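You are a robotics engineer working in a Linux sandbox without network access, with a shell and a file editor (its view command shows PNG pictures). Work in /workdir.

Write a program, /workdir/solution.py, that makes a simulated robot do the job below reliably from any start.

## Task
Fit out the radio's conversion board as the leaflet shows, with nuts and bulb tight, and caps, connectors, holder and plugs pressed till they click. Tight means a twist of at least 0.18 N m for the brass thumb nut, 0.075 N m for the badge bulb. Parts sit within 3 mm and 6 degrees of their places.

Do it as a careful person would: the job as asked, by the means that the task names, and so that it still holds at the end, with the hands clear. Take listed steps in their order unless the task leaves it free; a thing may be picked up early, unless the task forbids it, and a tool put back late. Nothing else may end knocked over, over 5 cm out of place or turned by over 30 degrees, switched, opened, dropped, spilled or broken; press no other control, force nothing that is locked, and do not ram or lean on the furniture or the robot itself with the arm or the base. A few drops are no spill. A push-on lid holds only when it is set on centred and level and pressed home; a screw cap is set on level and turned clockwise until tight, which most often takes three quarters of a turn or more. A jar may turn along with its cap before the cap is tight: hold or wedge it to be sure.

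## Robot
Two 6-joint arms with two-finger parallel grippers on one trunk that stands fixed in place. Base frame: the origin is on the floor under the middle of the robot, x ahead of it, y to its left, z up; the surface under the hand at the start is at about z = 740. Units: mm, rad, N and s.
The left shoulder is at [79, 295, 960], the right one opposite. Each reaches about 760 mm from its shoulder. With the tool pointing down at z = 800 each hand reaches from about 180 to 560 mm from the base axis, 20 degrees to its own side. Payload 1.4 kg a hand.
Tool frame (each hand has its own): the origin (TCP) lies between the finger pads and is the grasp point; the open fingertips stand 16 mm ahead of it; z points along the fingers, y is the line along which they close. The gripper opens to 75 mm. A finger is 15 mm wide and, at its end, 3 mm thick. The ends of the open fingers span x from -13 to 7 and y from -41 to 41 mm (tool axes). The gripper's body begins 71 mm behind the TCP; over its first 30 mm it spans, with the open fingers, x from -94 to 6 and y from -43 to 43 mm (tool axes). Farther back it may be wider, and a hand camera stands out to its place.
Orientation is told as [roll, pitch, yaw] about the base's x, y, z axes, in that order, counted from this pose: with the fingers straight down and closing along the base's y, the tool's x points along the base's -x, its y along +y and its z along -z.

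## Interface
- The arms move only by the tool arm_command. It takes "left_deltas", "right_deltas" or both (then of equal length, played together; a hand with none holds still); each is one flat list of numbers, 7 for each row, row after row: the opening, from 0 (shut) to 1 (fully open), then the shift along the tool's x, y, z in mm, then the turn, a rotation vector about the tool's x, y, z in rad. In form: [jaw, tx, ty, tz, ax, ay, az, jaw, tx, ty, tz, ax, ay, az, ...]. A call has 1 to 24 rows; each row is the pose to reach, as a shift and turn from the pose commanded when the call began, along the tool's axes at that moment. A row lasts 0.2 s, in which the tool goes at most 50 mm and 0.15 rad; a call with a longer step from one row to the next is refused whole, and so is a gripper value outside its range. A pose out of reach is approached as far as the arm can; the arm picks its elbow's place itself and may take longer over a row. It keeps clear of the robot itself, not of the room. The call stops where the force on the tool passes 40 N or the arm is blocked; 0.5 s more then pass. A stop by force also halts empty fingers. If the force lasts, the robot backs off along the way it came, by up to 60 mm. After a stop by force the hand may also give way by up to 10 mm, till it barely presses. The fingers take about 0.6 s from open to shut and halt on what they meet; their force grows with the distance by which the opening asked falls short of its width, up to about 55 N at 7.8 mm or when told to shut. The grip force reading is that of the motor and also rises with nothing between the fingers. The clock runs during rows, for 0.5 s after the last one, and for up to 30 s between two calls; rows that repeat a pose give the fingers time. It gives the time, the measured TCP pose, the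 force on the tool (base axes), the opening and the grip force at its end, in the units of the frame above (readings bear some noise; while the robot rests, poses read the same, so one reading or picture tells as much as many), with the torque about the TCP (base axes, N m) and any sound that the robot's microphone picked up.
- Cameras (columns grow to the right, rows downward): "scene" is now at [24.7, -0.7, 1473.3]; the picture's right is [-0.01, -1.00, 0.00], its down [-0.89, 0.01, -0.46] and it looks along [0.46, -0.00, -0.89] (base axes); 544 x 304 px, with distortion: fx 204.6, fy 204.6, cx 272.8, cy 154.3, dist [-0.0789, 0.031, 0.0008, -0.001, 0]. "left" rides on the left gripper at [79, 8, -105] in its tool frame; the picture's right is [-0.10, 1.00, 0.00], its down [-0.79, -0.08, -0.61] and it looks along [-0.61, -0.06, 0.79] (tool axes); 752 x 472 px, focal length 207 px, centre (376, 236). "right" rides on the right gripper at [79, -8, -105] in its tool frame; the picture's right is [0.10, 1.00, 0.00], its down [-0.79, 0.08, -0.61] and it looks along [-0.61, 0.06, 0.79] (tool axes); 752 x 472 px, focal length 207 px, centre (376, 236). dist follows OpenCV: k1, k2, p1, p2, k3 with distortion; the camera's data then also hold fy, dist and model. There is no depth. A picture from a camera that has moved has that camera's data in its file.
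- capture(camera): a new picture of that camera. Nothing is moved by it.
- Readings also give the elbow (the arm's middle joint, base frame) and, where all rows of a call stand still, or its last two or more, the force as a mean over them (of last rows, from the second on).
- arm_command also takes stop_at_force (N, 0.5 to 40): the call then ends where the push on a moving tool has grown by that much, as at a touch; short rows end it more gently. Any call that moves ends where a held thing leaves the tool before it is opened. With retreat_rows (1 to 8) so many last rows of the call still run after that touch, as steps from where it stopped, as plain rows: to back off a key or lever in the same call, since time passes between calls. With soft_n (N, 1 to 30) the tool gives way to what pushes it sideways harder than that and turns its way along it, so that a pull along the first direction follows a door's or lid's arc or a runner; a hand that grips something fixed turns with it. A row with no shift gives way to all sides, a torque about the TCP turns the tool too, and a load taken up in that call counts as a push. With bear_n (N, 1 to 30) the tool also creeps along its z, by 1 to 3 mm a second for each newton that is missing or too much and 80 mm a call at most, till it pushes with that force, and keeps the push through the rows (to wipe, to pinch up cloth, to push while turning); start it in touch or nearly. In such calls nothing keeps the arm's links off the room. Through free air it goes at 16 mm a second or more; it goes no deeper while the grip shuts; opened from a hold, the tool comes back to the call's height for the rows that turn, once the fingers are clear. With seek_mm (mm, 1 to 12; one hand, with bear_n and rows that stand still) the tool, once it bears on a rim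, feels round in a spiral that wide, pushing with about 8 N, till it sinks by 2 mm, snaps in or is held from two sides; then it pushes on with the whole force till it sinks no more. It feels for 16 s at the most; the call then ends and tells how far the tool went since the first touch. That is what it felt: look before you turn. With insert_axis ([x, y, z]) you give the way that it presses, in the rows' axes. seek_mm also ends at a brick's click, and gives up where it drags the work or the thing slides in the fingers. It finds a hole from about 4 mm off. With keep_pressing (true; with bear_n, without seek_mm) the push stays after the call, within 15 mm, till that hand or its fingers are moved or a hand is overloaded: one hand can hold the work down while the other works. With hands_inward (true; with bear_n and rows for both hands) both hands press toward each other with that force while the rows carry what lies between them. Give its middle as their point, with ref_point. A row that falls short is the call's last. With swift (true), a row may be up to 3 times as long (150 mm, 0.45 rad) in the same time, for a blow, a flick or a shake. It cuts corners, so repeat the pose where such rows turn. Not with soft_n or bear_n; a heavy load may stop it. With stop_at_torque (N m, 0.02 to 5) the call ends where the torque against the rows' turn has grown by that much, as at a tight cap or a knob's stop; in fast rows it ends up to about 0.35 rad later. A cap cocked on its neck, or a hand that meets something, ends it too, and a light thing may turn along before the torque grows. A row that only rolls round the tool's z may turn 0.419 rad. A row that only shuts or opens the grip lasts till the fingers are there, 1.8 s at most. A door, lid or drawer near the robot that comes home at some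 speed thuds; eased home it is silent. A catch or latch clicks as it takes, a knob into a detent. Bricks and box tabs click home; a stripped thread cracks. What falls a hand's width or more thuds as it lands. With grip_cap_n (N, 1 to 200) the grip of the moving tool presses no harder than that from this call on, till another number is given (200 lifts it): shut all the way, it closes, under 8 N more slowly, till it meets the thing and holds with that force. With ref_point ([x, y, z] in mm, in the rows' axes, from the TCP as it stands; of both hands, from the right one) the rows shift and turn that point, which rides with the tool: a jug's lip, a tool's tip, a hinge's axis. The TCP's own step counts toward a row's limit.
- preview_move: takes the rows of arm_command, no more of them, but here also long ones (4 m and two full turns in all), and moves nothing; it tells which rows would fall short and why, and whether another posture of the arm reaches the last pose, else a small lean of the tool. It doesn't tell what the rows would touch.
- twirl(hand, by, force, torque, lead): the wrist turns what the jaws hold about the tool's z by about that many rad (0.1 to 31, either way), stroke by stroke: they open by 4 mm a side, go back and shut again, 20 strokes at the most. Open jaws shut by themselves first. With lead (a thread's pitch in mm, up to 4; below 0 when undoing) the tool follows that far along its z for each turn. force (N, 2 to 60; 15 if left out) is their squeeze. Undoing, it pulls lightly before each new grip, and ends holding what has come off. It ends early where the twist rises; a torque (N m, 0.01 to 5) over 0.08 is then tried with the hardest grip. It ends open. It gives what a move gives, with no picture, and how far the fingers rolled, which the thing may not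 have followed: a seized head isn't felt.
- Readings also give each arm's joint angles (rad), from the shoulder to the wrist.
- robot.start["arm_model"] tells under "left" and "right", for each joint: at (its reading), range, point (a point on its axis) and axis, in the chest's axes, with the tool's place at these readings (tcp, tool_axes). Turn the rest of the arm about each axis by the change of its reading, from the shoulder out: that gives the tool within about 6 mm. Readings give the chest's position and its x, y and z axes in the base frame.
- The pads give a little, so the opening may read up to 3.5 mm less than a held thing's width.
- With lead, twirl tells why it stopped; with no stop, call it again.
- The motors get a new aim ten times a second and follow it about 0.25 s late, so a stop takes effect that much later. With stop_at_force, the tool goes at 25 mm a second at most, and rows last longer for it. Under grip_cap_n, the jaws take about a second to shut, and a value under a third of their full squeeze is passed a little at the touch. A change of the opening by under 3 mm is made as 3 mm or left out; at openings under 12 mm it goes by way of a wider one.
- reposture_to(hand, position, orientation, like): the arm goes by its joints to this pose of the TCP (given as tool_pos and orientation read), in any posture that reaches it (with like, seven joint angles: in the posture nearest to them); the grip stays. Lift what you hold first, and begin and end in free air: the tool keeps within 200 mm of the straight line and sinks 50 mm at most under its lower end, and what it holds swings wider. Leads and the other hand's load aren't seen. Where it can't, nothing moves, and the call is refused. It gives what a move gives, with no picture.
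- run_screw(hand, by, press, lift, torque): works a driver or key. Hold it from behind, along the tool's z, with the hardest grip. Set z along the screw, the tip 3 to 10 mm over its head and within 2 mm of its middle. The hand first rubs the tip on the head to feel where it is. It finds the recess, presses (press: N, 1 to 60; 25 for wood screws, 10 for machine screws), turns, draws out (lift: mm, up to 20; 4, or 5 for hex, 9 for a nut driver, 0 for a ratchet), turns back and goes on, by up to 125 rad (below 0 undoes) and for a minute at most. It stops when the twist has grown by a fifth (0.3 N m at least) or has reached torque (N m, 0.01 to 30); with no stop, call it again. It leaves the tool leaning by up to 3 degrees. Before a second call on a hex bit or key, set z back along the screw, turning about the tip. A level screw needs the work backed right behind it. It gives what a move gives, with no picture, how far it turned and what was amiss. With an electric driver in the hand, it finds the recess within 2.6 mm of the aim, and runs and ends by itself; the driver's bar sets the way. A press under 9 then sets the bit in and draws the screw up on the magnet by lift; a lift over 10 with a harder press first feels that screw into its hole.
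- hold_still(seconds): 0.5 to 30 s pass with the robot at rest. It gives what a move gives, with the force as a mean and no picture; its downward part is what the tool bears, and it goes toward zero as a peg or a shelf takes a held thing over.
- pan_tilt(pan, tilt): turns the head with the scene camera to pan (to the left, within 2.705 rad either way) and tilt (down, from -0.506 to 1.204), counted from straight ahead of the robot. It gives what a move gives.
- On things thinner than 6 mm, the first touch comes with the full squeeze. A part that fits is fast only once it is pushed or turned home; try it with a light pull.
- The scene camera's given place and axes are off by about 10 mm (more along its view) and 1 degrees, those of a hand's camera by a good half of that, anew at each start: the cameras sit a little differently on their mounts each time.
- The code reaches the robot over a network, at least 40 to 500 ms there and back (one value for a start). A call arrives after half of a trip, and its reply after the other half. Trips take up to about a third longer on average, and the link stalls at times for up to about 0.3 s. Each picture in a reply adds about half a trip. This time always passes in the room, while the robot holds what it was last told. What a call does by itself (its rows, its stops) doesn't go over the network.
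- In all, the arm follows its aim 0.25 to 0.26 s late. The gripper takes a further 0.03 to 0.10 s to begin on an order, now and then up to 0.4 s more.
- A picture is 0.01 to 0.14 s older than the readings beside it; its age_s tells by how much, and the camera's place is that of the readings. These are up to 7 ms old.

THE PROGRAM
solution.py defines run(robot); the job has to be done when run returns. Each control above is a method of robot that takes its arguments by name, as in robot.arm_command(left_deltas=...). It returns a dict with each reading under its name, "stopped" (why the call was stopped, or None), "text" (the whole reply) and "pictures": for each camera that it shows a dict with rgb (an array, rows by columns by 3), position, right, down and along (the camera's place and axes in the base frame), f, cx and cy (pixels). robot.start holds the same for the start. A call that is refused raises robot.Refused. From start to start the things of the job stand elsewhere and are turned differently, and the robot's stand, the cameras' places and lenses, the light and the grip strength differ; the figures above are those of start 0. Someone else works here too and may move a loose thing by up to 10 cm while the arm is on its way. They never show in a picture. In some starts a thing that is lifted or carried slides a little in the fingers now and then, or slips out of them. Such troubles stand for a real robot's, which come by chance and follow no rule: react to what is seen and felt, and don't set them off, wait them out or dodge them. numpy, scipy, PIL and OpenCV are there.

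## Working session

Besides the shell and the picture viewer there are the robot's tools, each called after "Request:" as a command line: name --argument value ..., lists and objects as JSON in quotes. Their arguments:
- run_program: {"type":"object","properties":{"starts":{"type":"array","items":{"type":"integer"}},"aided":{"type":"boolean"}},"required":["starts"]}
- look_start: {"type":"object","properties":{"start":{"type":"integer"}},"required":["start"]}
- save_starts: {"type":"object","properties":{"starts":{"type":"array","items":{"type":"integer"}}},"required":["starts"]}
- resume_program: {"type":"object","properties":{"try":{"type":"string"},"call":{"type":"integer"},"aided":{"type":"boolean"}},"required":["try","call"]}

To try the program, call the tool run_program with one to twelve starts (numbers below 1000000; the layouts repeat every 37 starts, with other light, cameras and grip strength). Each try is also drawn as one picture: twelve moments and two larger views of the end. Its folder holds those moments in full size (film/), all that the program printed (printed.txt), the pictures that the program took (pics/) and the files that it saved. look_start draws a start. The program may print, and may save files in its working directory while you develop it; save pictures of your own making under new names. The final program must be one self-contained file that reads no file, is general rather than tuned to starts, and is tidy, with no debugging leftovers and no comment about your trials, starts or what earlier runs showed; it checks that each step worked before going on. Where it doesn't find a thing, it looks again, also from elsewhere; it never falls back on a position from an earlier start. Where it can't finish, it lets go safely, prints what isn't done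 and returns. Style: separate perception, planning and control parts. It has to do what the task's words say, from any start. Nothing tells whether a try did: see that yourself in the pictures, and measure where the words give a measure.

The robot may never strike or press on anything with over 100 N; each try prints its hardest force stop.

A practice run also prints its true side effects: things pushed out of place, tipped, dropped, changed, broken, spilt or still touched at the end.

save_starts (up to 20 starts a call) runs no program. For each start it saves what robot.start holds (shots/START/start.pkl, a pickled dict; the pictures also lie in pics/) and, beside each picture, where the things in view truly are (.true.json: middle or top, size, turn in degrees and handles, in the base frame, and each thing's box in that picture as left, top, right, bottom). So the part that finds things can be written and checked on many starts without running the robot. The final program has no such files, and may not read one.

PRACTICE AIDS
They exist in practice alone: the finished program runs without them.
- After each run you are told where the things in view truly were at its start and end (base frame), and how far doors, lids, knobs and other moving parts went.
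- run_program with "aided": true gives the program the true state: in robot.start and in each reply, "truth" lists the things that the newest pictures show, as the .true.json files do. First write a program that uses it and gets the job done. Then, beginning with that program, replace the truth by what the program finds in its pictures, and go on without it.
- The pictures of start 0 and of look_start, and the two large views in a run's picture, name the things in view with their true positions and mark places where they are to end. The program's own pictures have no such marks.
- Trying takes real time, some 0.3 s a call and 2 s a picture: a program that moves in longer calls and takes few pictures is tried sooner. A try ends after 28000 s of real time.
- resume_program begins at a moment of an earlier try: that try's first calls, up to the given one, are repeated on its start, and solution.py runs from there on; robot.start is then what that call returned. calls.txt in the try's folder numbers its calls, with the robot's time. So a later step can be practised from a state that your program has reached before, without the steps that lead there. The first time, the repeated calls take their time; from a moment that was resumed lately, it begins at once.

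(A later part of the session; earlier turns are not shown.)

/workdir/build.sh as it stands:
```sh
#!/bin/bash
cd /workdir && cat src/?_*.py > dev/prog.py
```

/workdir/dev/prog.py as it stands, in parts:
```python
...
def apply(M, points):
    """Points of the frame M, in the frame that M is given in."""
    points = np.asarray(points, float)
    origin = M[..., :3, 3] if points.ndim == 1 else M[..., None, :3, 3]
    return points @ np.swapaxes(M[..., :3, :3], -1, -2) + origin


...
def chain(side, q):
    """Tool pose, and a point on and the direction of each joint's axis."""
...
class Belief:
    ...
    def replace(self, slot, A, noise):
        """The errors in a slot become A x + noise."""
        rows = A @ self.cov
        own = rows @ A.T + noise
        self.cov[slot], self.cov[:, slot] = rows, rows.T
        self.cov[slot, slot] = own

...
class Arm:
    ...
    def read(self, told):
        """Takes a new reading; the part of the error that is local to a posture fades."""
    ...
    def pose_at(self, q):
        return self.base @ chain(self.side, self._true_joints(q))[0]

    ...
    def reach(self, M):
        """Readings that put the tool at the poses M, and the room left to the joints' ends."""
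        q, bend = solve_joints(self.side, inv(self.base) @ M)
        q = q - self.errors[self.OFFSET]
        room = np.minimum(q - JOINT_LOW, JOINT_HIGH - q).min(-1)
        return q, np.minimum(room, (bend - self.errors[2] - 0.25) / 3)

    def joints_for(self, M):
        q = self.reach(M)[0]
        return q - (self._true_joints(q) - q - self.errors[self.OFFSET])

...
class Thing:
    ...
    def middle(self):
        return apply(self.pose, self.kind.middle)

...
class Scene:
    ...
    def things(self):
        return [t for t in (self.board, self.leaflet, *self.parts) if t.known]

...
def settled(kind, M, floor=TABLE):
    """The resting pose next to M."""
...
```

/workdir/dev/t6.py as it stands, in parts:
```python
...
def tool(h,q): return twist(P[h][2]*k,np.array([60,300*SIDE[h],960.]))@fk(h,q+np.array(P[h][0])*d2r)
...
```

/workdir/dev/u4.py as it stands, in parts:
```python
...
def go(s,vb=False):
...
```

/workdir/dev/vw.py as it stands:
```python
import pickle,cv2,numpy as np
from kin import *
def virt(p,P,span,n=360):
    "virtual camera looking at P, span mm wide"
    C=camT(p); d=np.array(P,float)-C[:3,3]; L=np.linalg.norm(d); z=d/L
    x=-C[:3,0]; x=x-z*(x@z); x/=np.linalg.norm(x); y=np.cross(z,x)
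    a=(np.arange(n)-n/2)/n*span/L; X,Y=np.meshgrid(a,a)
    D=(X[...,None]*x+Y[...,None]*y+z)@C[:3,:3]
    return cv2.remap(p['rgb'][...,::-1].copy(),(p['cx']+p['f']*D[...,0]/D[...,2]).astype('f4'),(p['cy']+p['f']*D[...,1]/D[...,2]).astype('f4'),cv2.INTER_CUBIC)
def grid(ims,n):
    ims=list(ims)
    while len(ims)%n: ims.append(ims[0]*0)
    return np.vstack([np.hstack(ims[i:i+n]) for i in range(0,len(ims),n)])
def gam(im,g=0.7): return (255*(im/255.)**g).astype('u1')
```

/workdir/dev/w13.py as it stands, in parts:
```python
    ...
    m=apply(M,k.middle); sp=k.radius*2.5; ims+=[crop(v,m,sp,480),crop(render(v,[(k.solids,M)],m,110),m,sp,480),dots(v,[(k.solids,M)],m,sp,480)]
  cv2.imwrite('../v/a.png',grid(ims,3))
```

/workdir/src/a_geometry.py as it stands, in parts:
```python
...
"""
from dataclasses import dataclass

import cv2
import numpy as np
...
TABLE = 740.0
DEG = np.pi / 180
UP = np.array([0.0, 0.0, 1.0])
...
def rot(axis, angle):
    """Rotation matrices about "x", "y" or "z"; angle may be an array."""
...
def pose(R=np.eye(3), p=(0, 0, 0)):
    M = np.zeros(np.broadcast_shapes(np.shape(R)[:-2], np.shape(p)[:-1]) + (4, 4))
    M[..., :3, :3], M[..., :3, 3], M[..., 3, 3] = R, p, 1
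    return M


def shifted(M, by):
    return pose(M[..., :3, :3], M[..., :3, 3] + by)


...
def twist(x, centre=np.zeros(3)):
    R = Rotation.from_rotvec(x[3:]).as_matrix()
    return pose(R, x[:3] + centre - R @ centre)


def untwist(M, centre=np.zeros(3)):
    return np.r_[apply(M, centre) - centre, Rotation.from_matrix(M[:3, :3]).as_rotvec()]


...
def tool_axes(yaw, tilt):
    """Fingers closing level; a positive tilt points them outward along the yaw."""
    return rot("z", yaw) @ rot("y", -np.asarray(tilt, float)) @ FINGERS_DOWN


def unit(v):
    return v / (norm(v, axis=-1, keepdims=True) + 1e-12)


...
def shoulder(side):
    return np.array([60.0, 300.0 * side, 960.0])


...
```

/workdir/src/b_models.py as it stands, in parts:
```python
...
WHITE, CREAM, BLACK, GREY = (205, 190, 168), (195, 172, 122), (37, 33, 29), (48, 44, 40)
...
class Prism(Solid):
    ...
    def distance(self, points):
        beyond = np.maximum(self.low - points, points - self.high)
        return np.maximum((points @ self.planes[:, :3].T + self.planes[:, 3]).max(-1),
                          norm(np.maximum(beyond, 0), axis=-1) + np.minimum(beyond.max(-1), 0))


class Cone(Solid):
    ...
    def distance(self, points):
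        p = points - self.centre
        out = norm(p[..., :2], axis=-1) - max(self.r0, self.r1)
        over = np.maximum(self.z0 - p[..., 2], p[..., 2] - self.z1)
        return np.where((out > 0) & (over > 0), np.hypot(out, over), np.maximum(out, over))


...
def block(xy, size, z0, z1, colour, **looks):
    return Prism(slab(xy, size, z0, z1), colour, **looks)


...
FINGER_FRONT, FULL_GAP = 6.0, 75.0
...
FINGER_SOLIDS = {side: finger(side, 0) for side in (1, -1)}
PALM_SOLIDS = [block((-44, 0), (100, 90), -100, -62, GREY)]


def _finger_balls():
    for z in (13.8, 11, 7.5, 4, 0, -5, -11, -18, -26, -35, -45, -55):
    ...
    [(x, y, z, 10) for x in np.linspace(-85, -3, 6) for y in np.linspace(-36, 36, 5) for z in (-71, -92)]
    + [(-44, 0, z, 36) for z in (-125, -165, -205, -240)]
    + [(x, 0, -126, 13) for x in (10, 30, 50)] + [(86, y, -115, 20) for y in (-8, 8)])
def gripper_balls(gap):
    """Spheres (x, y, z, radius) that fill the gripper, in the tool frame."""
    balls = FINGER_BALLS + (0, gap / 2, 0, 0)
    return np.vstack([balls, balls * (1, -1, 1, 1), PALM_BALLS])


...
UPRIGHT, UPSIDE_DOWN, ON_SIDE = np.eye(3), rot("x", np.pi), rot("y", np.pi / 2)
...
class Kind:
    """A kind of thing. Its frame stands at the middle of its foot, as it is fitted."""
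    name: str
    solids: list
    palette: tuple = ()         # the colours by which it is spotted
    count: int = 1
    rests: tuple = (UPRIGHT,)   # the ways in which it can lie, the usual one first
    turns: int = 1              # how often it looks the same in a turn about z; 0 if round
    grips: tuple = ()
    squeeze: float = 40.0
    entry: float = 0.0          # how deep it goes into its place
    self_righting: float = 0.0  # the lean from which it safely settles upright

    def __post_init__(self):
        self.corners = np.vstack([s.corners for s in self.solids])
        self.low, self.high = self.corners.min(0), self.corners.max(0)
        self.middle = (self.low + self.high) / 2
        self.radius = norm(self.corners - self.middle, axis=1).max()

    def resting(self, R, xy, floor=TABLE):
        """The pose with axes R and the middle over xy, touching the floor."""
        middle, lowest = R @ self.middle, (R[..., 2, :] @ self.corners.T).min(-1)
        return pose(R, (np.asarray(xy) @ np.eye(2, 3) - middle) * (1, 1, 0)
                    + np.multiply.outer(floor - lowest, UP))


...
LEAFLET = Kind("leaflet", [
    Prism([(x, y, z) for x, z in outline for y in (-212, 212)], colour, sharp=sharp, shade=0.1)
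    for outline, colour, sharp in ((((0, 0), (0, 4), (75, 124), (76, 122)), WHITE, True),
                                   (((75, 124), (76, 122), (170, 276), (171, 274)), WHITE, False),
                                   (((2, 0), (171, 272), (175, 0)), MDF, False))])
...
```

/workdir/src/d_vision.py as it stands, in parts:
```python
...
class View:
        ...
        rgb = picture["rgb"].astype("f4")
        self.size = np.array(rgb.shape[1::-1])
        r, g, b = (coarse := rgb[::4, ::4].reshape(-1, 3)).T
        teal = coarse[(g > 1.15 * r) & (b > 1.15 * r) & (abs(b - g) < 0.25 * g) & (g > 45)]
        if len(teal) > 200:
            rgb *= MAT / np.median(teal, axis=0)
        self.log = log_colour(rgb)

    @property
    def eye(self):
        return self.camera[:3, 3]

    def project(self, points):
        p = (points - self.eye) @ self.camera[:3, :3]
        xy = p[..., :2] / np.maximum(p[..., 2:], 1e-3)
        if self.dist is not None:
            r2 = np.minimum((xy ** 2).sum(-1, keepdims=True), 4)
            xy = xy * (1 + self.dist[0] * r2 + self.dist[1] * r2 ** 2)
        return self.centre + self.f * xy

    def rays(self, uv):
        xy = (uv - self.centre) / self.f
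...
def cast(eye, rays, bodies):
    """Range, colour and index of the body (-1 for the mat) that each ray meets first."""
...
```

Request:
run_program --starts '[0,1,3]'

```text
start 0: the program ran to its end; ended at 43 s after 222 calls; force stops 0; side effects: none; picture: runs/010_start0/film.png
truly, at the start (base frame, mm): conversion board middle [476.0, 76.0, 778.0], turned -93.0 degrees; red amplifier module middle [549.0, -167.0, 751.0], turned 16.0 degrees; white spacer middle [516.0, -88.0, 747.0], turned 147.0 degrees; white spacer middle [610.0, 142.0, 747.0], turned 158.0 degrees; white spacer middle [439.0, -207.0, 747.0], turned -79.0 degrees; black power supply middle [541.0, 311.0, 756.0], turned 31.0 degrees; wooden clamp bar middle [300.0, 186.0, 746.0], turned -160.0 degrees; black post cap middle [442.0, -302.0, 746.0], turned -131.0 degrees; black post cap middle [299.0, -71.0, 746.0], turned 76.0 degrees; black post cap middle [486.0, -254.0, 746.0], turned -111.0 degrees; black post cap middle [341.0, -92.0, 746.0], turned -155.0 degrees; green terminal block middle [288.0, -139.0, 746.0], turned 174.0 degrees; green terminal block middle [610.0, -39.0, 746.0], turned -128.0 degrees; brass thumb nut middle [308.0, 108.0, 747.0], turned 12.0 degrees; brass thumb nut middle [414.0, 281.0, 747.0], turned -105.0 degrees; green lever connector middle [386.0, 399.0, 747.0], turned 0.0 degrees
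truly, at the end (base frame, mm): conversion board middle [476.0, 76.0, 778.0], turned -93.0 degrees; red amplifier module middle [549.0, -167.0, 751.0], turned 16.0 degrees; white spacer middle [516.0, -88.0, 747.0], turned 147.0 degrees; white spacer middle [591.0, -93.0, 747.0], turned -108.0 degrees; white spacer middle [610.0, 142.0, 747.0], turned 158.0 degrees; white spacer middle [439.0, -207.0, 747.0], turned -79.0 degrees; black power supply middle [541.0, 311.0, 756.0], turned 31.0 degrees; wooden clamp bar middle [300.0, 186.0, 746.0], turned -160.0 degrees; black post cap middle [442.0, -302.0, 746.0], turned -131.0 degrees; black post cap middle [299.0, -71.0, 746.0], turned 76.0 degrees; black post cap middle [486.0, -254.0, 746.0], turned -111.0 degrees; black post cap middle [341.0, -92.0, 746.0], turned -155.0 degrees; green terminal block middle [288.0, -139.0, 746.0], turned 174.0 degrees; green terminal block middle [610.0, -39.0, 746.0], turned -128.0 degrees; brass thumb nut middle [308.0, 108.0, 747.0], turned 12.0 degrees; brass thumb nut middle [414.0, 281.0, 747.0], turned -105.0 degrees

start 1: the program ran to its end; ended at 25 s after 222 calls; force stops 0; side effects: none; picture: runs/010_start1/film.png
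truly, at the start (base frame, mm): conversion board middle [569.0, 34.0, 778.0], turned -89.0 degrees; red amplifier module middle [636.0, -179.0, 751.0], turned -80.0 degrees; white spacer middle [394.0, -225.0, 747.0], turned -48.0 degrees; white spacer middle [646.0, -331.0, 747.0], turned -163.0 degrees; white spacer middle [448.0, -179.0, 747.0], turned -62.0 degrees; white spacer middle [485.0, -363.0, 747.0], turned 74.0 degrees; black power supply middle [568.0, 251.0, 756.0], turned 132.0 degrees; wooden clamp bar middle [441.0, 408.0, 746.0], turned -151.0 degrees; black post cap middle [514.0, -170.0, 746.0], turned -27.0 degrees; black post cap middle [523.0, -237.0, 746.0], turned 89.0 degrees; black post cap middle [524.0, -291.0, 746.0], turned 164.0 degrees; green terminal block middle [605.0, -368.0, 746.0], turned -16.0 degrees; green terminal block middle [467.0, -241.0, 746.0], turned 80.0 degrees; brass thumb nut middle [722.0, 373.0, 747.0], turned -151.0 degrees; brass thumb nut middle [392.0, 202.0, 747.0], turned 50.0 degrees; green lever connector middle [434.0, 113.0, 747.0], turned -170.0 degrees
truly, at the end (base frame, mm): conversion board middle [569.0, 34.0, 778.0], turned -89.0 degrees; red amplifier module middle [636.0, -179.0, 751.0], turned -80.0 degrees; white spacer middle [394.0, -225.0, 747.0], turned -48.0 degrees; white spacer middle [646.0, -331.0, 747.0], turned -163.0 degrees; white spacer middle [448.0, -179.0, 747.0], turned -62.0 degrees; white spacer middle [485.0, -363.0, 747.0], turned 74.0 degrees; black power supply middle [568.0, 251.0, 756.0], turned 132.0 degrees; wooden clamp bar middle [441.0, 408.0, 746.0], turned -151.0 degrees; black post cap middle [514.0, -170.0, 746.0], turned -27.0 degrees; black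 post cap middle [523.0, -237.0, 746.0], turned 89.0 degrees; black post cap middle [524.0, -291.0, 746.0], turned 164.0 degrees; black post cap middle [718.0, -229.0, 746.0], turned 106.0 degrees; green terminal block middle [605.0, -368.0, 746.0], turned -16.0 degrees; green terminal block middle [467.0, -241.0, 746.0], turned 80.0 degrees; brass thumb nut middle [392.0, 202.0, 747.0], turned 50.0 degrees; green lever connector middle [434.0, 113.0, 747.0], turned -170.0 degrees

start 3: the program ran to its end; ended at 23 s after 222 calls; force stops 0; side effects: none; picture: runs/010_start3/film.png
truly, at the start (base frame, mm): conversion board middle [518.0, 48.0, 778.0], turned 92.0 degrees; red amplifier module middle [583.0, -270.0, 751.0], turned -9.0 degrees; white spacer middle [384.0, -166.0, 747.0], turned -32.0 degrees; white spacer middle [463.0, -233.0, 747.0], turned 148.0 degrees; white spacer middle [589.0, -178.0, 747.0], turned -143.0 degrees; white spacer middle [406.0, -256.0, 747.0], turned -85.0 degrees; black power supply middle [628.0, 289.0, 756.0], turned -77.0 degrees; wooden clamp bar middle [383.0, 228.0, 746.0], turned 83.0 degrees; black post cap middle [497.0, -405.0, 746.0], turned -150.0 degrees; black post cap middle [529.0, -125.0, 746.0], turned -36.0 degrees; black post cap middle [397.0, -316.0, 746.0], turned -102.0 degrees; green terminal block middle [380.0, -214.0, 746.0], turned 154.0 degrees; green terminal block middle [358.0, -286.0, 746.0], turned -57.0 degrees; brass thumb nut middle [487.0, 247.0, 747.0], turned -102.0 degrees; brass thumb nut middle [383.0, 114.0, 747.0], turned 71.0 degrees; green lever connector middle [372.0, 305.0, 747.0], turned -141.0 degrees
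truly, at the end (base frame, mm): conversion board middle [518.0, 48.0, 778.0], turned 92.0 degrees; red amplifier module middle [583.0, -270.0, 751.0], turned -9.0 degrees; white spacer middle [384.0, -166.0, 747.0], turned -32.0 degrees; white spacer middle [463.0, -233.0, 747.0], turned 148.0 degrees; white spacer middle [589.0, -178.0, 747.0], turned -143.0 degrees; white spacer middle [406.0, -256.0, 747.0], turned -85.0 degrees; black power supply middle [628.0, 289.0, 756.0], turned -77.0 degrees; wooden clamp bar middle [383.0, 228.0, 746.0], turned 83.0 degrees; black post cap middle [661.0, 28.0, 746.0], turned 121.0 degrees; black post cap middle [497.0, -405.0, 746.0], turned -150.0 degrees; black post cap middle [529.0, -125.0, 746.0], turned -36.0 degrees; black post cap middle [397.0, -316.0, 746.0], turned -102.0 degrees; green terminal block middle [380.0, -214.0, 746.0], turned 154.0 degrees; green terminal block middle [358.0, -286.0, 746.0], turned -57.0 degrees; brass thumb nut middle [487.0, 247.0, 747.0], turned -102.0 degrees; brass thumb nut middle [383.0, 114.0, 747.0], turned 71.0 degrees
```

```bash
cd /workdir/dev; export OMP_NUM_THREADS=1 OPENBLAS_NUM_THREADS=1; cat > w14.py <<'E'
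from u2 import *
import re,collections
D=sum([pickle.load(open(f'../runs/010_start{s}/data.pkl','rb')) for s in (0,1,3)],[])
c=collections.Counter(re.sub(r'[-\d.]+','#',t)[:170] for _,_,t in D)
for k,n in c.most_common(8): print(n,repr(k))
bad=np.array(['itself' in t or 'own' in t or 'short' in t and 'no row' not in t.lower() for _,_,t in D]); print(bad.sum())
pickle.dump(D,open('self.pkl','wb'))
E
python w14.py
```

```text
461 'every row is in reach'
82 "left hand would fall short: row # (row #: the arm would meet the robot's body; short by # mm and # rad; no clear posture reaches the last pose from here; it does with the"
53 "left hand would fall short: row #, # (row #: the arm would meet the robot's body; short by # mm and # rad; no clear posture reaches the last pose from here)"
42 "left hand would fall short: row # (row #: the arm would meet the robot's body; short by # mm and # rad; no clear posture reaches the last pose from here)"
12 "left hand would fall short: row #, # (row #: the arm would meet the robot's body; short by # mm and # rad; no clear posture reaches the last pose from here; it does with "
8 "left hand would fall short: row #, #, # (row #: the arm would meet the robot's body; short by # mm and # rad; no clear posture reaches the last pose from here)"
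1 'left hand would fall short: row # (row #: joint # at its end (# is at the shoulder); short by # mm and # rad; another posture of the arm reaches the last pose)'
1 "left hand would fall short: row # (row #: the arm would meet the robot's body; short by # mm and # rad; another posture of the arm reaches the last pose)"
199
```

```bash
cd /workdir/dev; export OMP_NUM_THREADS=1 OPENBLAS_NUM_THREADS=1; cat > w15.py <<'E'
from u2 import *
D=pickle.load(open('self.pkl','rb')); bad=np.array(['body' in t for _,_,t in D]); M=np.array([d[0] for d in D]); Q=np.array([d[1] for d in D])
W=np.array([chain(1,q)[1] for q in Q]); 
im=np.full((800,1500,3),255,'u1')
for k,(P,name) in enumerate(((W[:,4],'wrist'),(W[:,3],'j4'),(apply(M,(86,0,-115)),'cam'))):
    for p,b,m in zip(P,bad,M): cv2.circle(im,(int(k*500+100+p[0]*.9),int(560-p[1]*.9)),3 if m[2,3]<800 else 2,(0,0,255) if b else (0,160,0),-1 if m[2,3]<800 else 1)
    cv2.line(im,(k*500+100,0),(k*500+100,800),0); cv2.circle(im,(k*500+154,290),5,0); cv2.circle(im,(k*500+100,560),5,0); cv2.putText(im,name,(k*500+110,20),0,.6,0)
cv2.imwrite('../v/a.png',im)
for j in range(6): print(j,np.percentile(Q[bad,j],[0,10,50,90,100]),np.percentile(Q[~bad,j],[0,10,50,90,100]))
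E
python w15.py
```

```text
0 [-1.67 -0.72  0.87  1.37  1.65] [-1.44 -0.72  0.44  1.08  1.55]
1 [-0.97  0.    0.35  0.85  1.14] [-0.79 -0.13  0.41  0.85  1.39]
2 [1.   1.62 2.57 2.91 3.  ] [0.63 1.47 2.2  2.62 2.9 ]
3 [-1.04 -0.17  0.29  0.81  1.23] [-0.9   0.12  0.67  1.1   1.48]
4 [0.7  1.08 1.62 2.06 2.45] [0.67 1.15 1.56 1.96 2.45]
5 [-2.   -1.78 -0.21  1.59  1.98] [-2.   -1.54  0.07  1.57  2.01]
```

View /workdir/v/a.png

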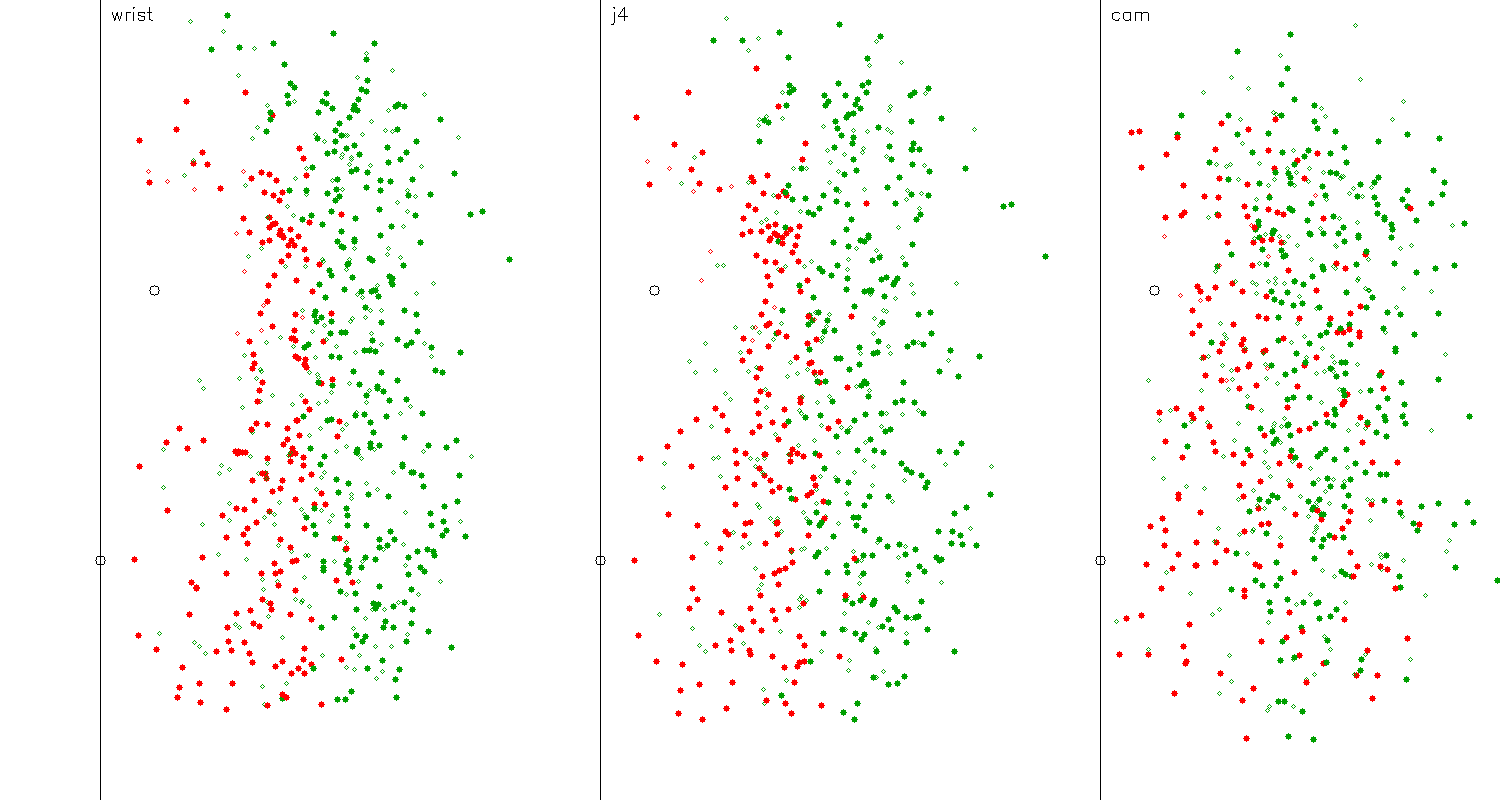

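```bash
cd /workdir/dev; export OMP_NUM_THREADS=1 OPENBLAS_NUM_THREADS=1; cat > w16.py <<'E'
from u2 import *
from scipy.optimize import differential_evolution
D=pickle.load(open('self.pkl','rb')); bad=np.array(['body' in t for _,_,t in D]); M=np.array([d[0] for d in D]); Q=np.array([d[1] for d in D])
W=np.array([chain(1,q)[1] for q in Q]); B=gripper_balls(75); B=B[B[:,3]>7]; G=apply(M,B[:,:3]); cam=B[:,0]>8
def box(P,xf,zb,zt,L): 
    e=np.stack([P[...,0]-xf,abs(P[...,1])-L,np.maximum(zb-P[...,2],P[...,2]-zt)],-1); return norm(np.maximum(e,0),axis=-1)+np.minimum(e.max(-1),0)
def clear(p):
    d=box(G,*p[:4])-B[:,3]; return np.minimum.reduce([d[:,~cam].min(1)-p[4],d[:,cam].min(1)-p[5],box(W[:,4],*p[:4])-p[6],box(W[:,3],*p[:4])-p[7]])
def loss(p): return np.logaddexp(0,np.where(bad,1,-1)*clear(p)/4).sum()
r=differential_evolution(loss,[(40,220),(700,950),(880,1050),(250,450),(0,80),(0,80),(20,130),(20,130)],maxiter=40,popsize=10,seed=0); c=clear(r.x)
print(r.x,r.fun,'bad',np.sort(c[bad])[-12:],'good',np.sort(c[~bad])[:12])
for i in np.flatnonzero(bad&(c>8)): print(M[i,:3,3],Q[i],W[i,4],D[i][2][:110])
E
python w16.py
```

```text
[153.34 733.8  880.   425.8    8.66   0.    29.47  53.04] 120.79589335398458 bad [ 3.1   3.39  4.26  4.73  4.75  5.33  7.48  8.35  9.96 10.72 15.55 28.1 ] good [-24.19 -23.29 -21.04 -16.41 -14.66 -12.63 -11.93 -11.38 -10.8  -10.02  -9.37  -8.2 ]
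[151.35 282.63 880.  ] [ 0.18 -0.26  2.51  1.08  1.57  0.  ] [ 224.6   269.32 1035.08] left hand would fall short: row 6 (row 6: the arm would meet the robot's body; short by 44.0 mm and 0.035 rad;
[206.05 365.08 880.  ] [-0.6  -0.83  2.76  0.71  1.28 -0.48] [ 152.15  362.98 1043.35] left hand would fall short: row 6 (row 6: the arm would meet the robot's body; short by 14.0 mm and 0.035 rad;
[161.01 440.09 880.  ] [-0.93 -0.46  2.57  0.75  1.69  0.38] [ 158.96  432.04 1051.82] left hand would fall short: row 6 (row 6: the arm would meet the robot's body; short by 22.0 mm and 0.122 rad;
[227.97  -2.29 757.  ] [ 0.93  0.68  1.87  0.78  1.06 -1.94] [274.25  12.93 921.98] left hand would fall short: row 6 (row 6: the arm would meet the robot's body; short by 8.0 mm and 0.052 rad; 
[178.39 265.42 880.  ] [ 0.36 -0.58  2.61  1.02  1.39 -1.11] [ 179.36  255.53 1051.74] left hand would fall short: row 6 (row 6: the arm would meet the robot's body; short by 14.0 mm and 0.07 rad; 
```

```bash
cd /workdir
cat > src/f_planning.py <<'E'
# ======================================================================================
# Planning
# ======================================================================================

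class Trouble(Exception):
    """A step did not go as planned; it may be tried again."""


YAWS, TILTS = np.arange(24) * 15 * DEG, np.arange(-60, 71, 5) * DEG
PICK_PLAY, RELEASE_PLAY = 14.0, 7.0     # by how much the fingers open wider than the part


@dataclass
class Grasps:
    """All ways to hold a kind: the tool's pose in the part's frame, width and cost."""
    tool: np.ndarray
    width: np.ndarray
    cost: np.ndarray


@cache
def grasps_of(kind):
    found = []
    for grip in kind.grips:
        balls = gripper_balls(grip.width + RELEASE_PLAY)
        for depth in np.arange(grip.depth, 14.1, 2)[:3]:
            for yaw in (np.array([0, 180]) + 90 * (grip.axis == "x")) * DEG:
                R = tool_axes(yaw, np.arange(-180, 180, 5) * DEG)
                tools = pose(R, grip.point - depth * R[:, :, 2])
                room = np.min([s.distance(apply(tools, balls[:, :3])) - balls[:, 3]
                               for s in kind.solids if s.bulky], axis=(0, 2))
                cost = 0.04 * (depth - grip.depth) + 0.005 * abs(grip.point[0])
                found += [(tool, grip.width, cost) for tool in tools[room > 1]]
    return Grasps(*map(np.array, zip(*found)))


def spins(kind, M):
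    """The poses in which a thing is the same as at M."""
    turns = kind.turns or (len(YAWS) if abs(M[2, 2]) > 0.7 else 1)
    return M @ pose(rot("z", np.arange(turns) * 2 * np.pi / turns))


def aligned(kind, M, like):
    """Of the poses in which a thing is the same as at M, the one next to `like`."""
    R = M[:3, :3].T @ like[:3, :3]
    spin = np.arctan2(R[1, 0] - R[0, 1], R[0, 0] + R[1, 1])
    if kind.turns:
        spin = np.round(spin * kind.turns / (2 * np.pi)) * 2 * np.pi / kind.turns
    return M @ pose(rot("z", spin))


def tilt_of(R):
    return np.arctan2(-R[..., 2, 0], -R[..., 2, 2])


def lowest(tools, balls):
    return (tools[..., 2, :3] @ balls[:, :3].T - balls[:, 3]).min(-1) + tools[..., 2, 3]


def line(A, B, step=12.0):
    """Poses on the straight way from A to B, without A."""
    move = untwist(B @ inv(A), A[:3, 3])
    n = int(max(norm(move[:3]), 200 * norm(move[3:])) / step) + 1
    return np.array([twist(move * (i + 1) / n, A[:3, 3]) @ A for i in range(n)])


@dataclass
class Leg:
    """One pick and place; `start` and `end` are poses of the part, `grasp` the tool's in it."""
    arm: Arm
    grasp: np.ndarray
    width: float
    start: np.ndarray
    end: np.ndarray
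    final: bool
    cost: float


class Planner:
    """Finds grasps, regrasps, viewpoints and paths in a scene."""
    FAR = 20.0      # clearances are not told apart beyond this

    def __init__(self, scene):
        self.scene = scene
        self.dice = np.random.default_rng(0)

    # ---- what the arms can do

    def clearance(self, tools, balls, but=()):
        """For each tool pose, how far the balls that it carries stay from all things."""
        centres = apply(tools, balls[:, :3])
        room = np.minimum((TRUNK.distance(centres) - balls[:, 3]).min(1), self.FAR)
        near = np.nonzero(centres[..., 2] - balls[:, 3] < TABLE + 105 + self.FAR)
        tall = np.nonzero(centres[..., 0] > self.scene.leaflet.pose[0, 3] - 80)
        for thing in self.scene.things:
            if thing in but or isinstance(thing.parent, Arm):
                continue
            which, ball = tall if thing.kind is LEAFLET else near
            points, radii = centres[which, ball], balls[ball, 3]
            close = (abs(points - thing.middle).max(1) < thing.kind.radius + radii + self.FAR)
            points, radii, which = apply(inv(thing.pose), points[close]), radii[close], which[close]
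            for solid in thing.kind.solids:
                close = np.maximum(solid.low - points, points - solid.high).max(1) < radii + self.FAR
                if solid.bulky and close.any():
                    np.minimum.at(room, which[close], solid.distance(points[close]) - radii[close])
        return room

    def costs(self, tools, gap, lift=0.0, but=(), margin=1.5, floor=TABLE + 1.0):
        """How awkward each tool pose is for either arm; infinite where it cannot be taken."""
        balls = gripper_balls(gap)
        room = np.array([np.minimum(arm.reach(tools)[1], arm.reach(shifted(tools, lift * UP))[1])
                         for arm in self.scene.arms.values()])
        usable = (room.max(0) > 0.04) & (lowest(tools, balls) > floor)
        free = np.zeros(len(tools))
        free[usable] = self.clearance(tools[usable], balls, but)
        cost = 0.4 * np.exp(-np.maximum(room, 0) / 0.1) + 0.6 * np.exp(-np.maximum(free - margin, 0) / 2.5)
        return np.where((room > 0.04) & (free > margin), cost, np.inf)

    # ---- getting a part from where it lies to its place

    def _holds(self, thing, poses, play, lift, tilt_cost):
        """For each arm and grasp the least cost over some poses of the part, and which has it."""
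        grasps = grasps_of(thing.kind)
        tools = poses[:, None] @ grasps.tool
        cost = np.full((2,) + tools.shape[:2], np.inf)
        level = (abs(tools[..., 2, 1]) < 0.2) & (abs(tilt_of(tools)) < TILTS[-1])
        for width in set(grasps.width):
            some = level & (grasps.width == width)
            cost[:, some] = self.costs(tools[some], width + play, lift, but=[thing])
        cost += tilt_cost * (tilt_of(tools) / (45 * DEG)) ** 2
        return cost.min(1), cost.argmin(1)

    def free_spots(self, thing):
        """Places on the bare mat with room for the thing, spread over the bench."""
        scene = self.scene
        bare = scene.mat.copy()
        points = np.dstack([scene.CELLS, np.full(bare.shape, TABLE)])
        for other in scene.things:
            local = apply(inv(other.pose), points + (other.middle[2] - TABLE) * UP)
            bare &= np.maximum(other.kind.low - local, local - other.kind.high).max(-1) > 3
        bare &= abs(scene.CELLS[..., 1] - scene.board.pose[1, 3]) < 440
        room = ndimage.distance_transform_edt(np.pad(bare, 1))[1:-1, 1:-1] * scene.CELL
        spots = []
        while room.max() > thing.kind.radius + 14:
            spots.append(scene.CELLS[np.unravel_index(room.argmax(), room.shape)])
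            room[norm(scene.CELLS - spots[-1], axis=-1) < 50] = 0
        return np.reshape(spots, (-1, 2))

    @staticmethod
    def _layings(kind):
        """Axes in which a part may be let go on the mat, with the rest that it then takes."""
        rests = [R for R in kind.rests if R is kind.rests[0] or R is UPRIGHT]
        layings = [(R, k, 0.0) for k, R in enumerate(rests)]
        for lean in np.arange(5 * DEG, kind.self_righting + 0.01, 5 * DEG) * (len(rests) - 1):
            layings += [(rot(grip.axis, way * lean), 1, 0.5 * (lean / kind.self_righting) ** 2)
                        for grip in kind.grips for way in (1, -1) if lean]
        return len(rests), *map(np.array, zip(*layings))

    def _stopovers(self, thing, spots, axes):
        """The cost of holding the part on the mat, by arm, spot, laying, yaw and grasp."""
        kind, grasps = thing.kind, grasps_of(thing.kind)
        tools = kind.resting(axes, (0, 0))[:, None] @ grasps.tool
        gap = grasps.width.max() + PICK_PLAY
        usable = ((abs(tools[..., 2, 1]) < 0.01) & (abs(tilt_of(tools)) < 61 * DEG)
                  & (lowest(tools, gripper_balls(gap)) > TABLE + 1))
        height = np.median(tools[usable][:, 2, 3])
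        grid = pose(tool_axes(YAWS[:, None], TILTS), np.c_[spots, np.full(len(spots), height)][:, None, None])
        table = self.costs(grid.reshape(-1, 4, 4), gap, 30, [thing], margin=3 + kind.radius / 4, floor=0)
        table = table.reshape((2,) + grid.shape[:3]).astype("f4") + 0.1 * TILTS.astype("f4") ** 2
        yaw = np.round(np.arctan2(-tools[..., 0, 1], tools[..., 1, 1]) / YAWS[1]).astype(int)
        tilt = abs(tilt_of(tools)[..., None] - TILTS).argmin(-1)
        cost = table[:, :, (yaw[:, None] + np.arange(len(YAWS))[:, None]) % len(YAWS), tilt[:, None]]
        return cost + np.where(usable, 0, np.inf).astype("f4")[:, None]

    def next_leg(self, thing, goal, spots, doubt=0.0):
        """The first leg of the cheapest way to the goal, over regrasps at the spots if need be.
        `doubt` blurs the costs, so that a way which failed is not taken again and again."""
        kind, grasps = thing.kind, grasps_of(thing.kind)
        starts, goals = spins(kind, squared(thing)), spins(kind, goal)
        pick, start = self._holds(thing, starts, PICK_PLAY, 30, 0.1)
        put, end = self._holds(thing, goals, RELEASE_PLAY, kind.entry + 12, kind.tilt_cost)
        own = 1 + grasps.cost + doubt * self.dice.random(pick.shape)
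        onward = put
        if (pick + own + put).min() > 2.3 and len(spots):
            rests, axes, settles, risk = self._layings(kind)
            stop = self._stopovers(thing, spots, axes)
            for _ in range(3):
                value = (stop[:, :, :rests] + (own + onward).astype("f4")[:, None, None, None]).min((0, 4))
                if not kind.turns:
                    upright = axes[:rests, 2, 2] > 0.9
                    value[:, upright] = value[:, upright].min(-1, keepdims=True)
                via = stop + (value[:, settles] + risk[:, None]).astype("f4")[..., None]
                onward = np.minimum(put, via.min((1, 2, 3)))
        total = pick + own + onward
        a, g = np.unravel_index(total.argmin(), total.shape)
        if np.isinf(total[a, g]):
            raise Trouble(f"no way to take the {kind.name} to its place")
        final = put[a, g] <= onward[a, g]
        if final:
            there = goals[end[a, g]]
        else:
            spot, laying, yaw = np.unravel_index(via[a, ..., g].argmin(), via.shape[1:4])
            there = kind.resting(rot("z", YAWS[yaw]) @ axes[laying], spots[spot])
        return Leg(list(self.scene.arms.values())[a], grasps.tool[g], grasps.width[g],
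                   starts[start[a, g]], there, final, total[a, g])

    # ---- looking and travelling

    def viewpoint(self, point, distance, arm=None, sight=-UP, doubt=0.0):
        """An arm and a tool pose from which its camera sees the point along about `sight`."""
        rays = unit(np.array([(x, 0, 1) for x in (-0.3, -0.1, 0.12)]))
        R = tool_axes(YAWS[:, None], np.arange(-20, 51, 10) * DEG).reshape(-1, 1, 3, 3)
        reaches = np.array([1, 1.15, 1.35, 1.7, 2.2])[:, None, None]
        looks = (R @ rays[..., None])[..., 0] + 0 * reaches[..., None]
        tools = pose(R, point - looks * distance * reaches[..., None] - R @ CAMERA_AT).reshape(-1, 4, 4)
        cost = self.costs(tools, FULL_GAP, margin=12, floor=TABLE + 25)
        cost += (1.5 * np.log(reaches) + 1.5 * (1 - looks @ sight) + 0.15 * (rays[:, 0] + 0.3)).ravel()
        cost += doubt * self.dice.random(cost.shape)
        for row, other in zip(cost, self.scene.arms.values()):
            row += 0.06 * norm(other.reach(tools)[0] - other.q, axis=1) + (np.inf if arm not in (None, other) else 0)
        bodies = [t.body for t in self.scene.things if norm(t.middle - point) > 5]
        for index in np.argsort(cost, axis=None)[:200]:
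            a, k = np.unravel_index(index, cost.shape)
            if np.isinf(cost[a, k]):
                break
            eye = apply(tools[k], CAMERA_AT)
            if cast(eye, unit(point - eye)[None], bodies)[0][0] > norm(point - eye) - 12:
                return list(self.scene.arms.values())[a], tools[k]
        raise Trouble("no viewpoint")

    def _raised(self, arm, M, balls, level):
        """M lifted till all balls are over the level, and drawn into reach if need be."""
        top = shifted(M, max(level - lowest(M, balls), 0) * UP)
        inward = unit((shoulder(arm.side) - M[:3, 3]) * (1, 1, 0))
        for by in (0, 10, 20, 35, 50, 70, -15, -30, -60):
            if arm.reach(shifted(top, by * inward))[1] > 0.01:
                return shifted(top, by * inward)
        return None

    def path(self, arm, target, balls):
        """Readings that lead the tool up, across over everything, and down to the target."""
        here = arm.pose
        for level in TABLE + np.array([45, 75, 110, 150, 200, 260]):
            tops = [self._raised(arm, M, balls, level) for M in (here, target)]
            if any(top is None for top in tops):
                continue
            q0, q1 = (arm.joints_for(top) for top in tops)
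            across = np.linspace(q0, q1, int(abs(q1 - q0).max() / 0.03) + 2)[1:]
            tools = np.array([arm.pose_at(q) for q in across])
            ends = self.clearance(np.array([here, target]), balls).min()
            if (lowest(tools, balls).min() > TABLE + 40
                    and self.clearance(tools, balls).min() > (14 if level < TABLE + 150 else min(ends, 8) - 1)):
                up, down = line(here, tops[0]), line(tops[1], target)
                return [*map(arm.joints_for, up), *across, *map(arm.joints_for, down)]
        raise Trouble("no free path")


def squared(thing):
    """The pose of a thing with its small errors of lean taken out."""
    M = settled(thing.kind, thing.pose)
    return shifted(M, thing.middle - apply(M, thing.kind.middle))


E
python - <<'E'
s=open('/workdir/src/a_geometry.py').read()
s=s.replace("from dataclasses import dataclass\n","from dataclasses import dataclass\nfrom functools import cache\n")
open('/workdir/src/a_geometry.py','w').write(s)
s=open('/workdir/src/b_models.py').read()
s=s.replace("PALM_SOLIDS = [block((-44, 0), (100, 90), -100, -62, GREY)]\n","PALM_SOLIDS = [block((-44, 0), (100, 90), -100, -62, GREY)]\nCAMERA_AT = np.array([79.0, 0.0, -105.0])\nTRUNK = block((0, 0), (2 * 168, 2 * 430), 600, 905, GREY)\n")
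s=s.replace("[(-44, 0, z, 36) for z in (-125, -165, -205, -240)]","[(-44, 0, z, r) for z, r in ((-125, 36), (-165, 36), (-205, 40), (-240, 48))]")
s=s.replace("    self_righting: float = 0.0  # the lean from which it safely settles upright\n","    self_righting: float = 0.0  # the lean from which it safely settles upright\n    tilt_cost: float = 0.3      # how much a tool tilted by 45 degrees hampers fitting it\n")
s=s.replace('''    def resting(self, R, xy''','''    @property
    def balls(self):
        """Spheres that stand for the thing while it is carried."""
        return np.c_[self.corners[ConvexHull(self.corners).vertices], np.ones((len(ConvexHull(self.corners).vertices), 1))]

    def resting(self, R, xy''') if 0 else s
open('/workdir/src/b_models.py','w').write(s)
E
./build.sh; cd dev; export OMP_NUM_THREADS=1 OPENBLAS_NUM_THREADS=1; cat > pk.py <<'E'
import pickle,prog
KN={v.name:v for v in vars(prog).values() if isinstance(v,prog.Kind)}
class P(pickle.Pickler):
    def persistent_id(s,o): return o.name if isinstance(o,prog.Kind) else '#robot' if getattr(type(o),'IS_ROBOT',0) else None
def save(o,f):
    with open(f,'wb') as h: P(h).dump(o)
def load(f,robot=None):
    class U(pickle.Unpickler):
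        def persistent_load(s,n): return robot if n=='#robot' else KN[n]
    return U(open(f,'rb')).load()
E
cat > w17.py <<'E'
from u4 import *
import pk
D=pickle.load(open('self.pkl','rb')); bad=np.array(['body' in t for _,_,t in D]); M=np.array([d[0] for d in D]); B=gripper_balls(75); c=(TRUNK.distance(apply(M,B[:,:3]))-B[:,3]).min(1); print('missed',np.sort(c[bad])[-12:],'wasted',(c[~bad]<1.5).mean())
for s in map(int,sys.argv[1:]): pk.save(go(s),f'sc{s}.pkl')
E
(python w17.py 0 1 3 4 6 >/tmp/o1 & python w17.py 9 12 14 17 18 >/tmp/o2; wait); cat /tmp/o1 /tmp/o2 | cut -c1-200
```

```text
missed [-9.93 -9.91 -9.27 -8.7  -8.33 -7.53 -6.52 -3.28 -2.61  4.38  4.72  7.38] wasted 0.2554112554112554
0 True TTTTTT fingers TTTTTT leaflet NNNTNNNNFTNN time 15.7 missing [] extra []
1 True TTTT fingers TTTTTT leaflet NTTTTTTTTNNT time 17.7 missing [] extra []
   ANGLE black post cap [524.0, -291.0, 746.0] 180 [-1.  0. -0.] 0.69
3 True TTTTTT fingers TTTTTT leaflet NTTTNTNNFTNF time 14.8 missing [] extra []
4 True TTTTTT fingers TTTTTT leaflet NTTNNNTNTTNT time 18.0 missing [] extra []
6 True TTTTTT fingers TTTTTT leaflet NTTTNTNNFTNF time 16.3 missing [] extra []
missed [-9.93 -9.91 -9.27 -8.7  -8.33 -7.53 -6.52 -3.28 -2.61  4.38  4.72  7.38] wasted 0.2554112554112554
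9 True TTFTTT fingers TTTTTT leaflet NTTTNTNNFTNF time 20.1 missing [] extra []
12 True TTTTTTT fingers TTTFTTT leaflet NNTTNTFFTFF time 13.4 missing [] extra []
   ANGLE green terminal block [203.0, 21.0, 746.0] 180 [-0.  1. -0.] 1.33
14 True TTTT fingers TTTTTT leaflet NTNTNNTFFTNF time 14.0 missing [] extra []
   ANGLE black post cap [466.0, -113.0, 746.0] 180 [-1.  0.  0.] 0.74
17 True TTTT fingers TTTTTT leaflet NNTTNNNNTNNN time 16.5 missing [] extra []
18 True TTTTTT fingers TTTTTT leaflet TNTTNTNTTFTN time 14.1 missing [] extra []
   ANGLE black post cap [575.0, -524.0, 746.0] 178 [-1.  0.  0.] 1.54
```

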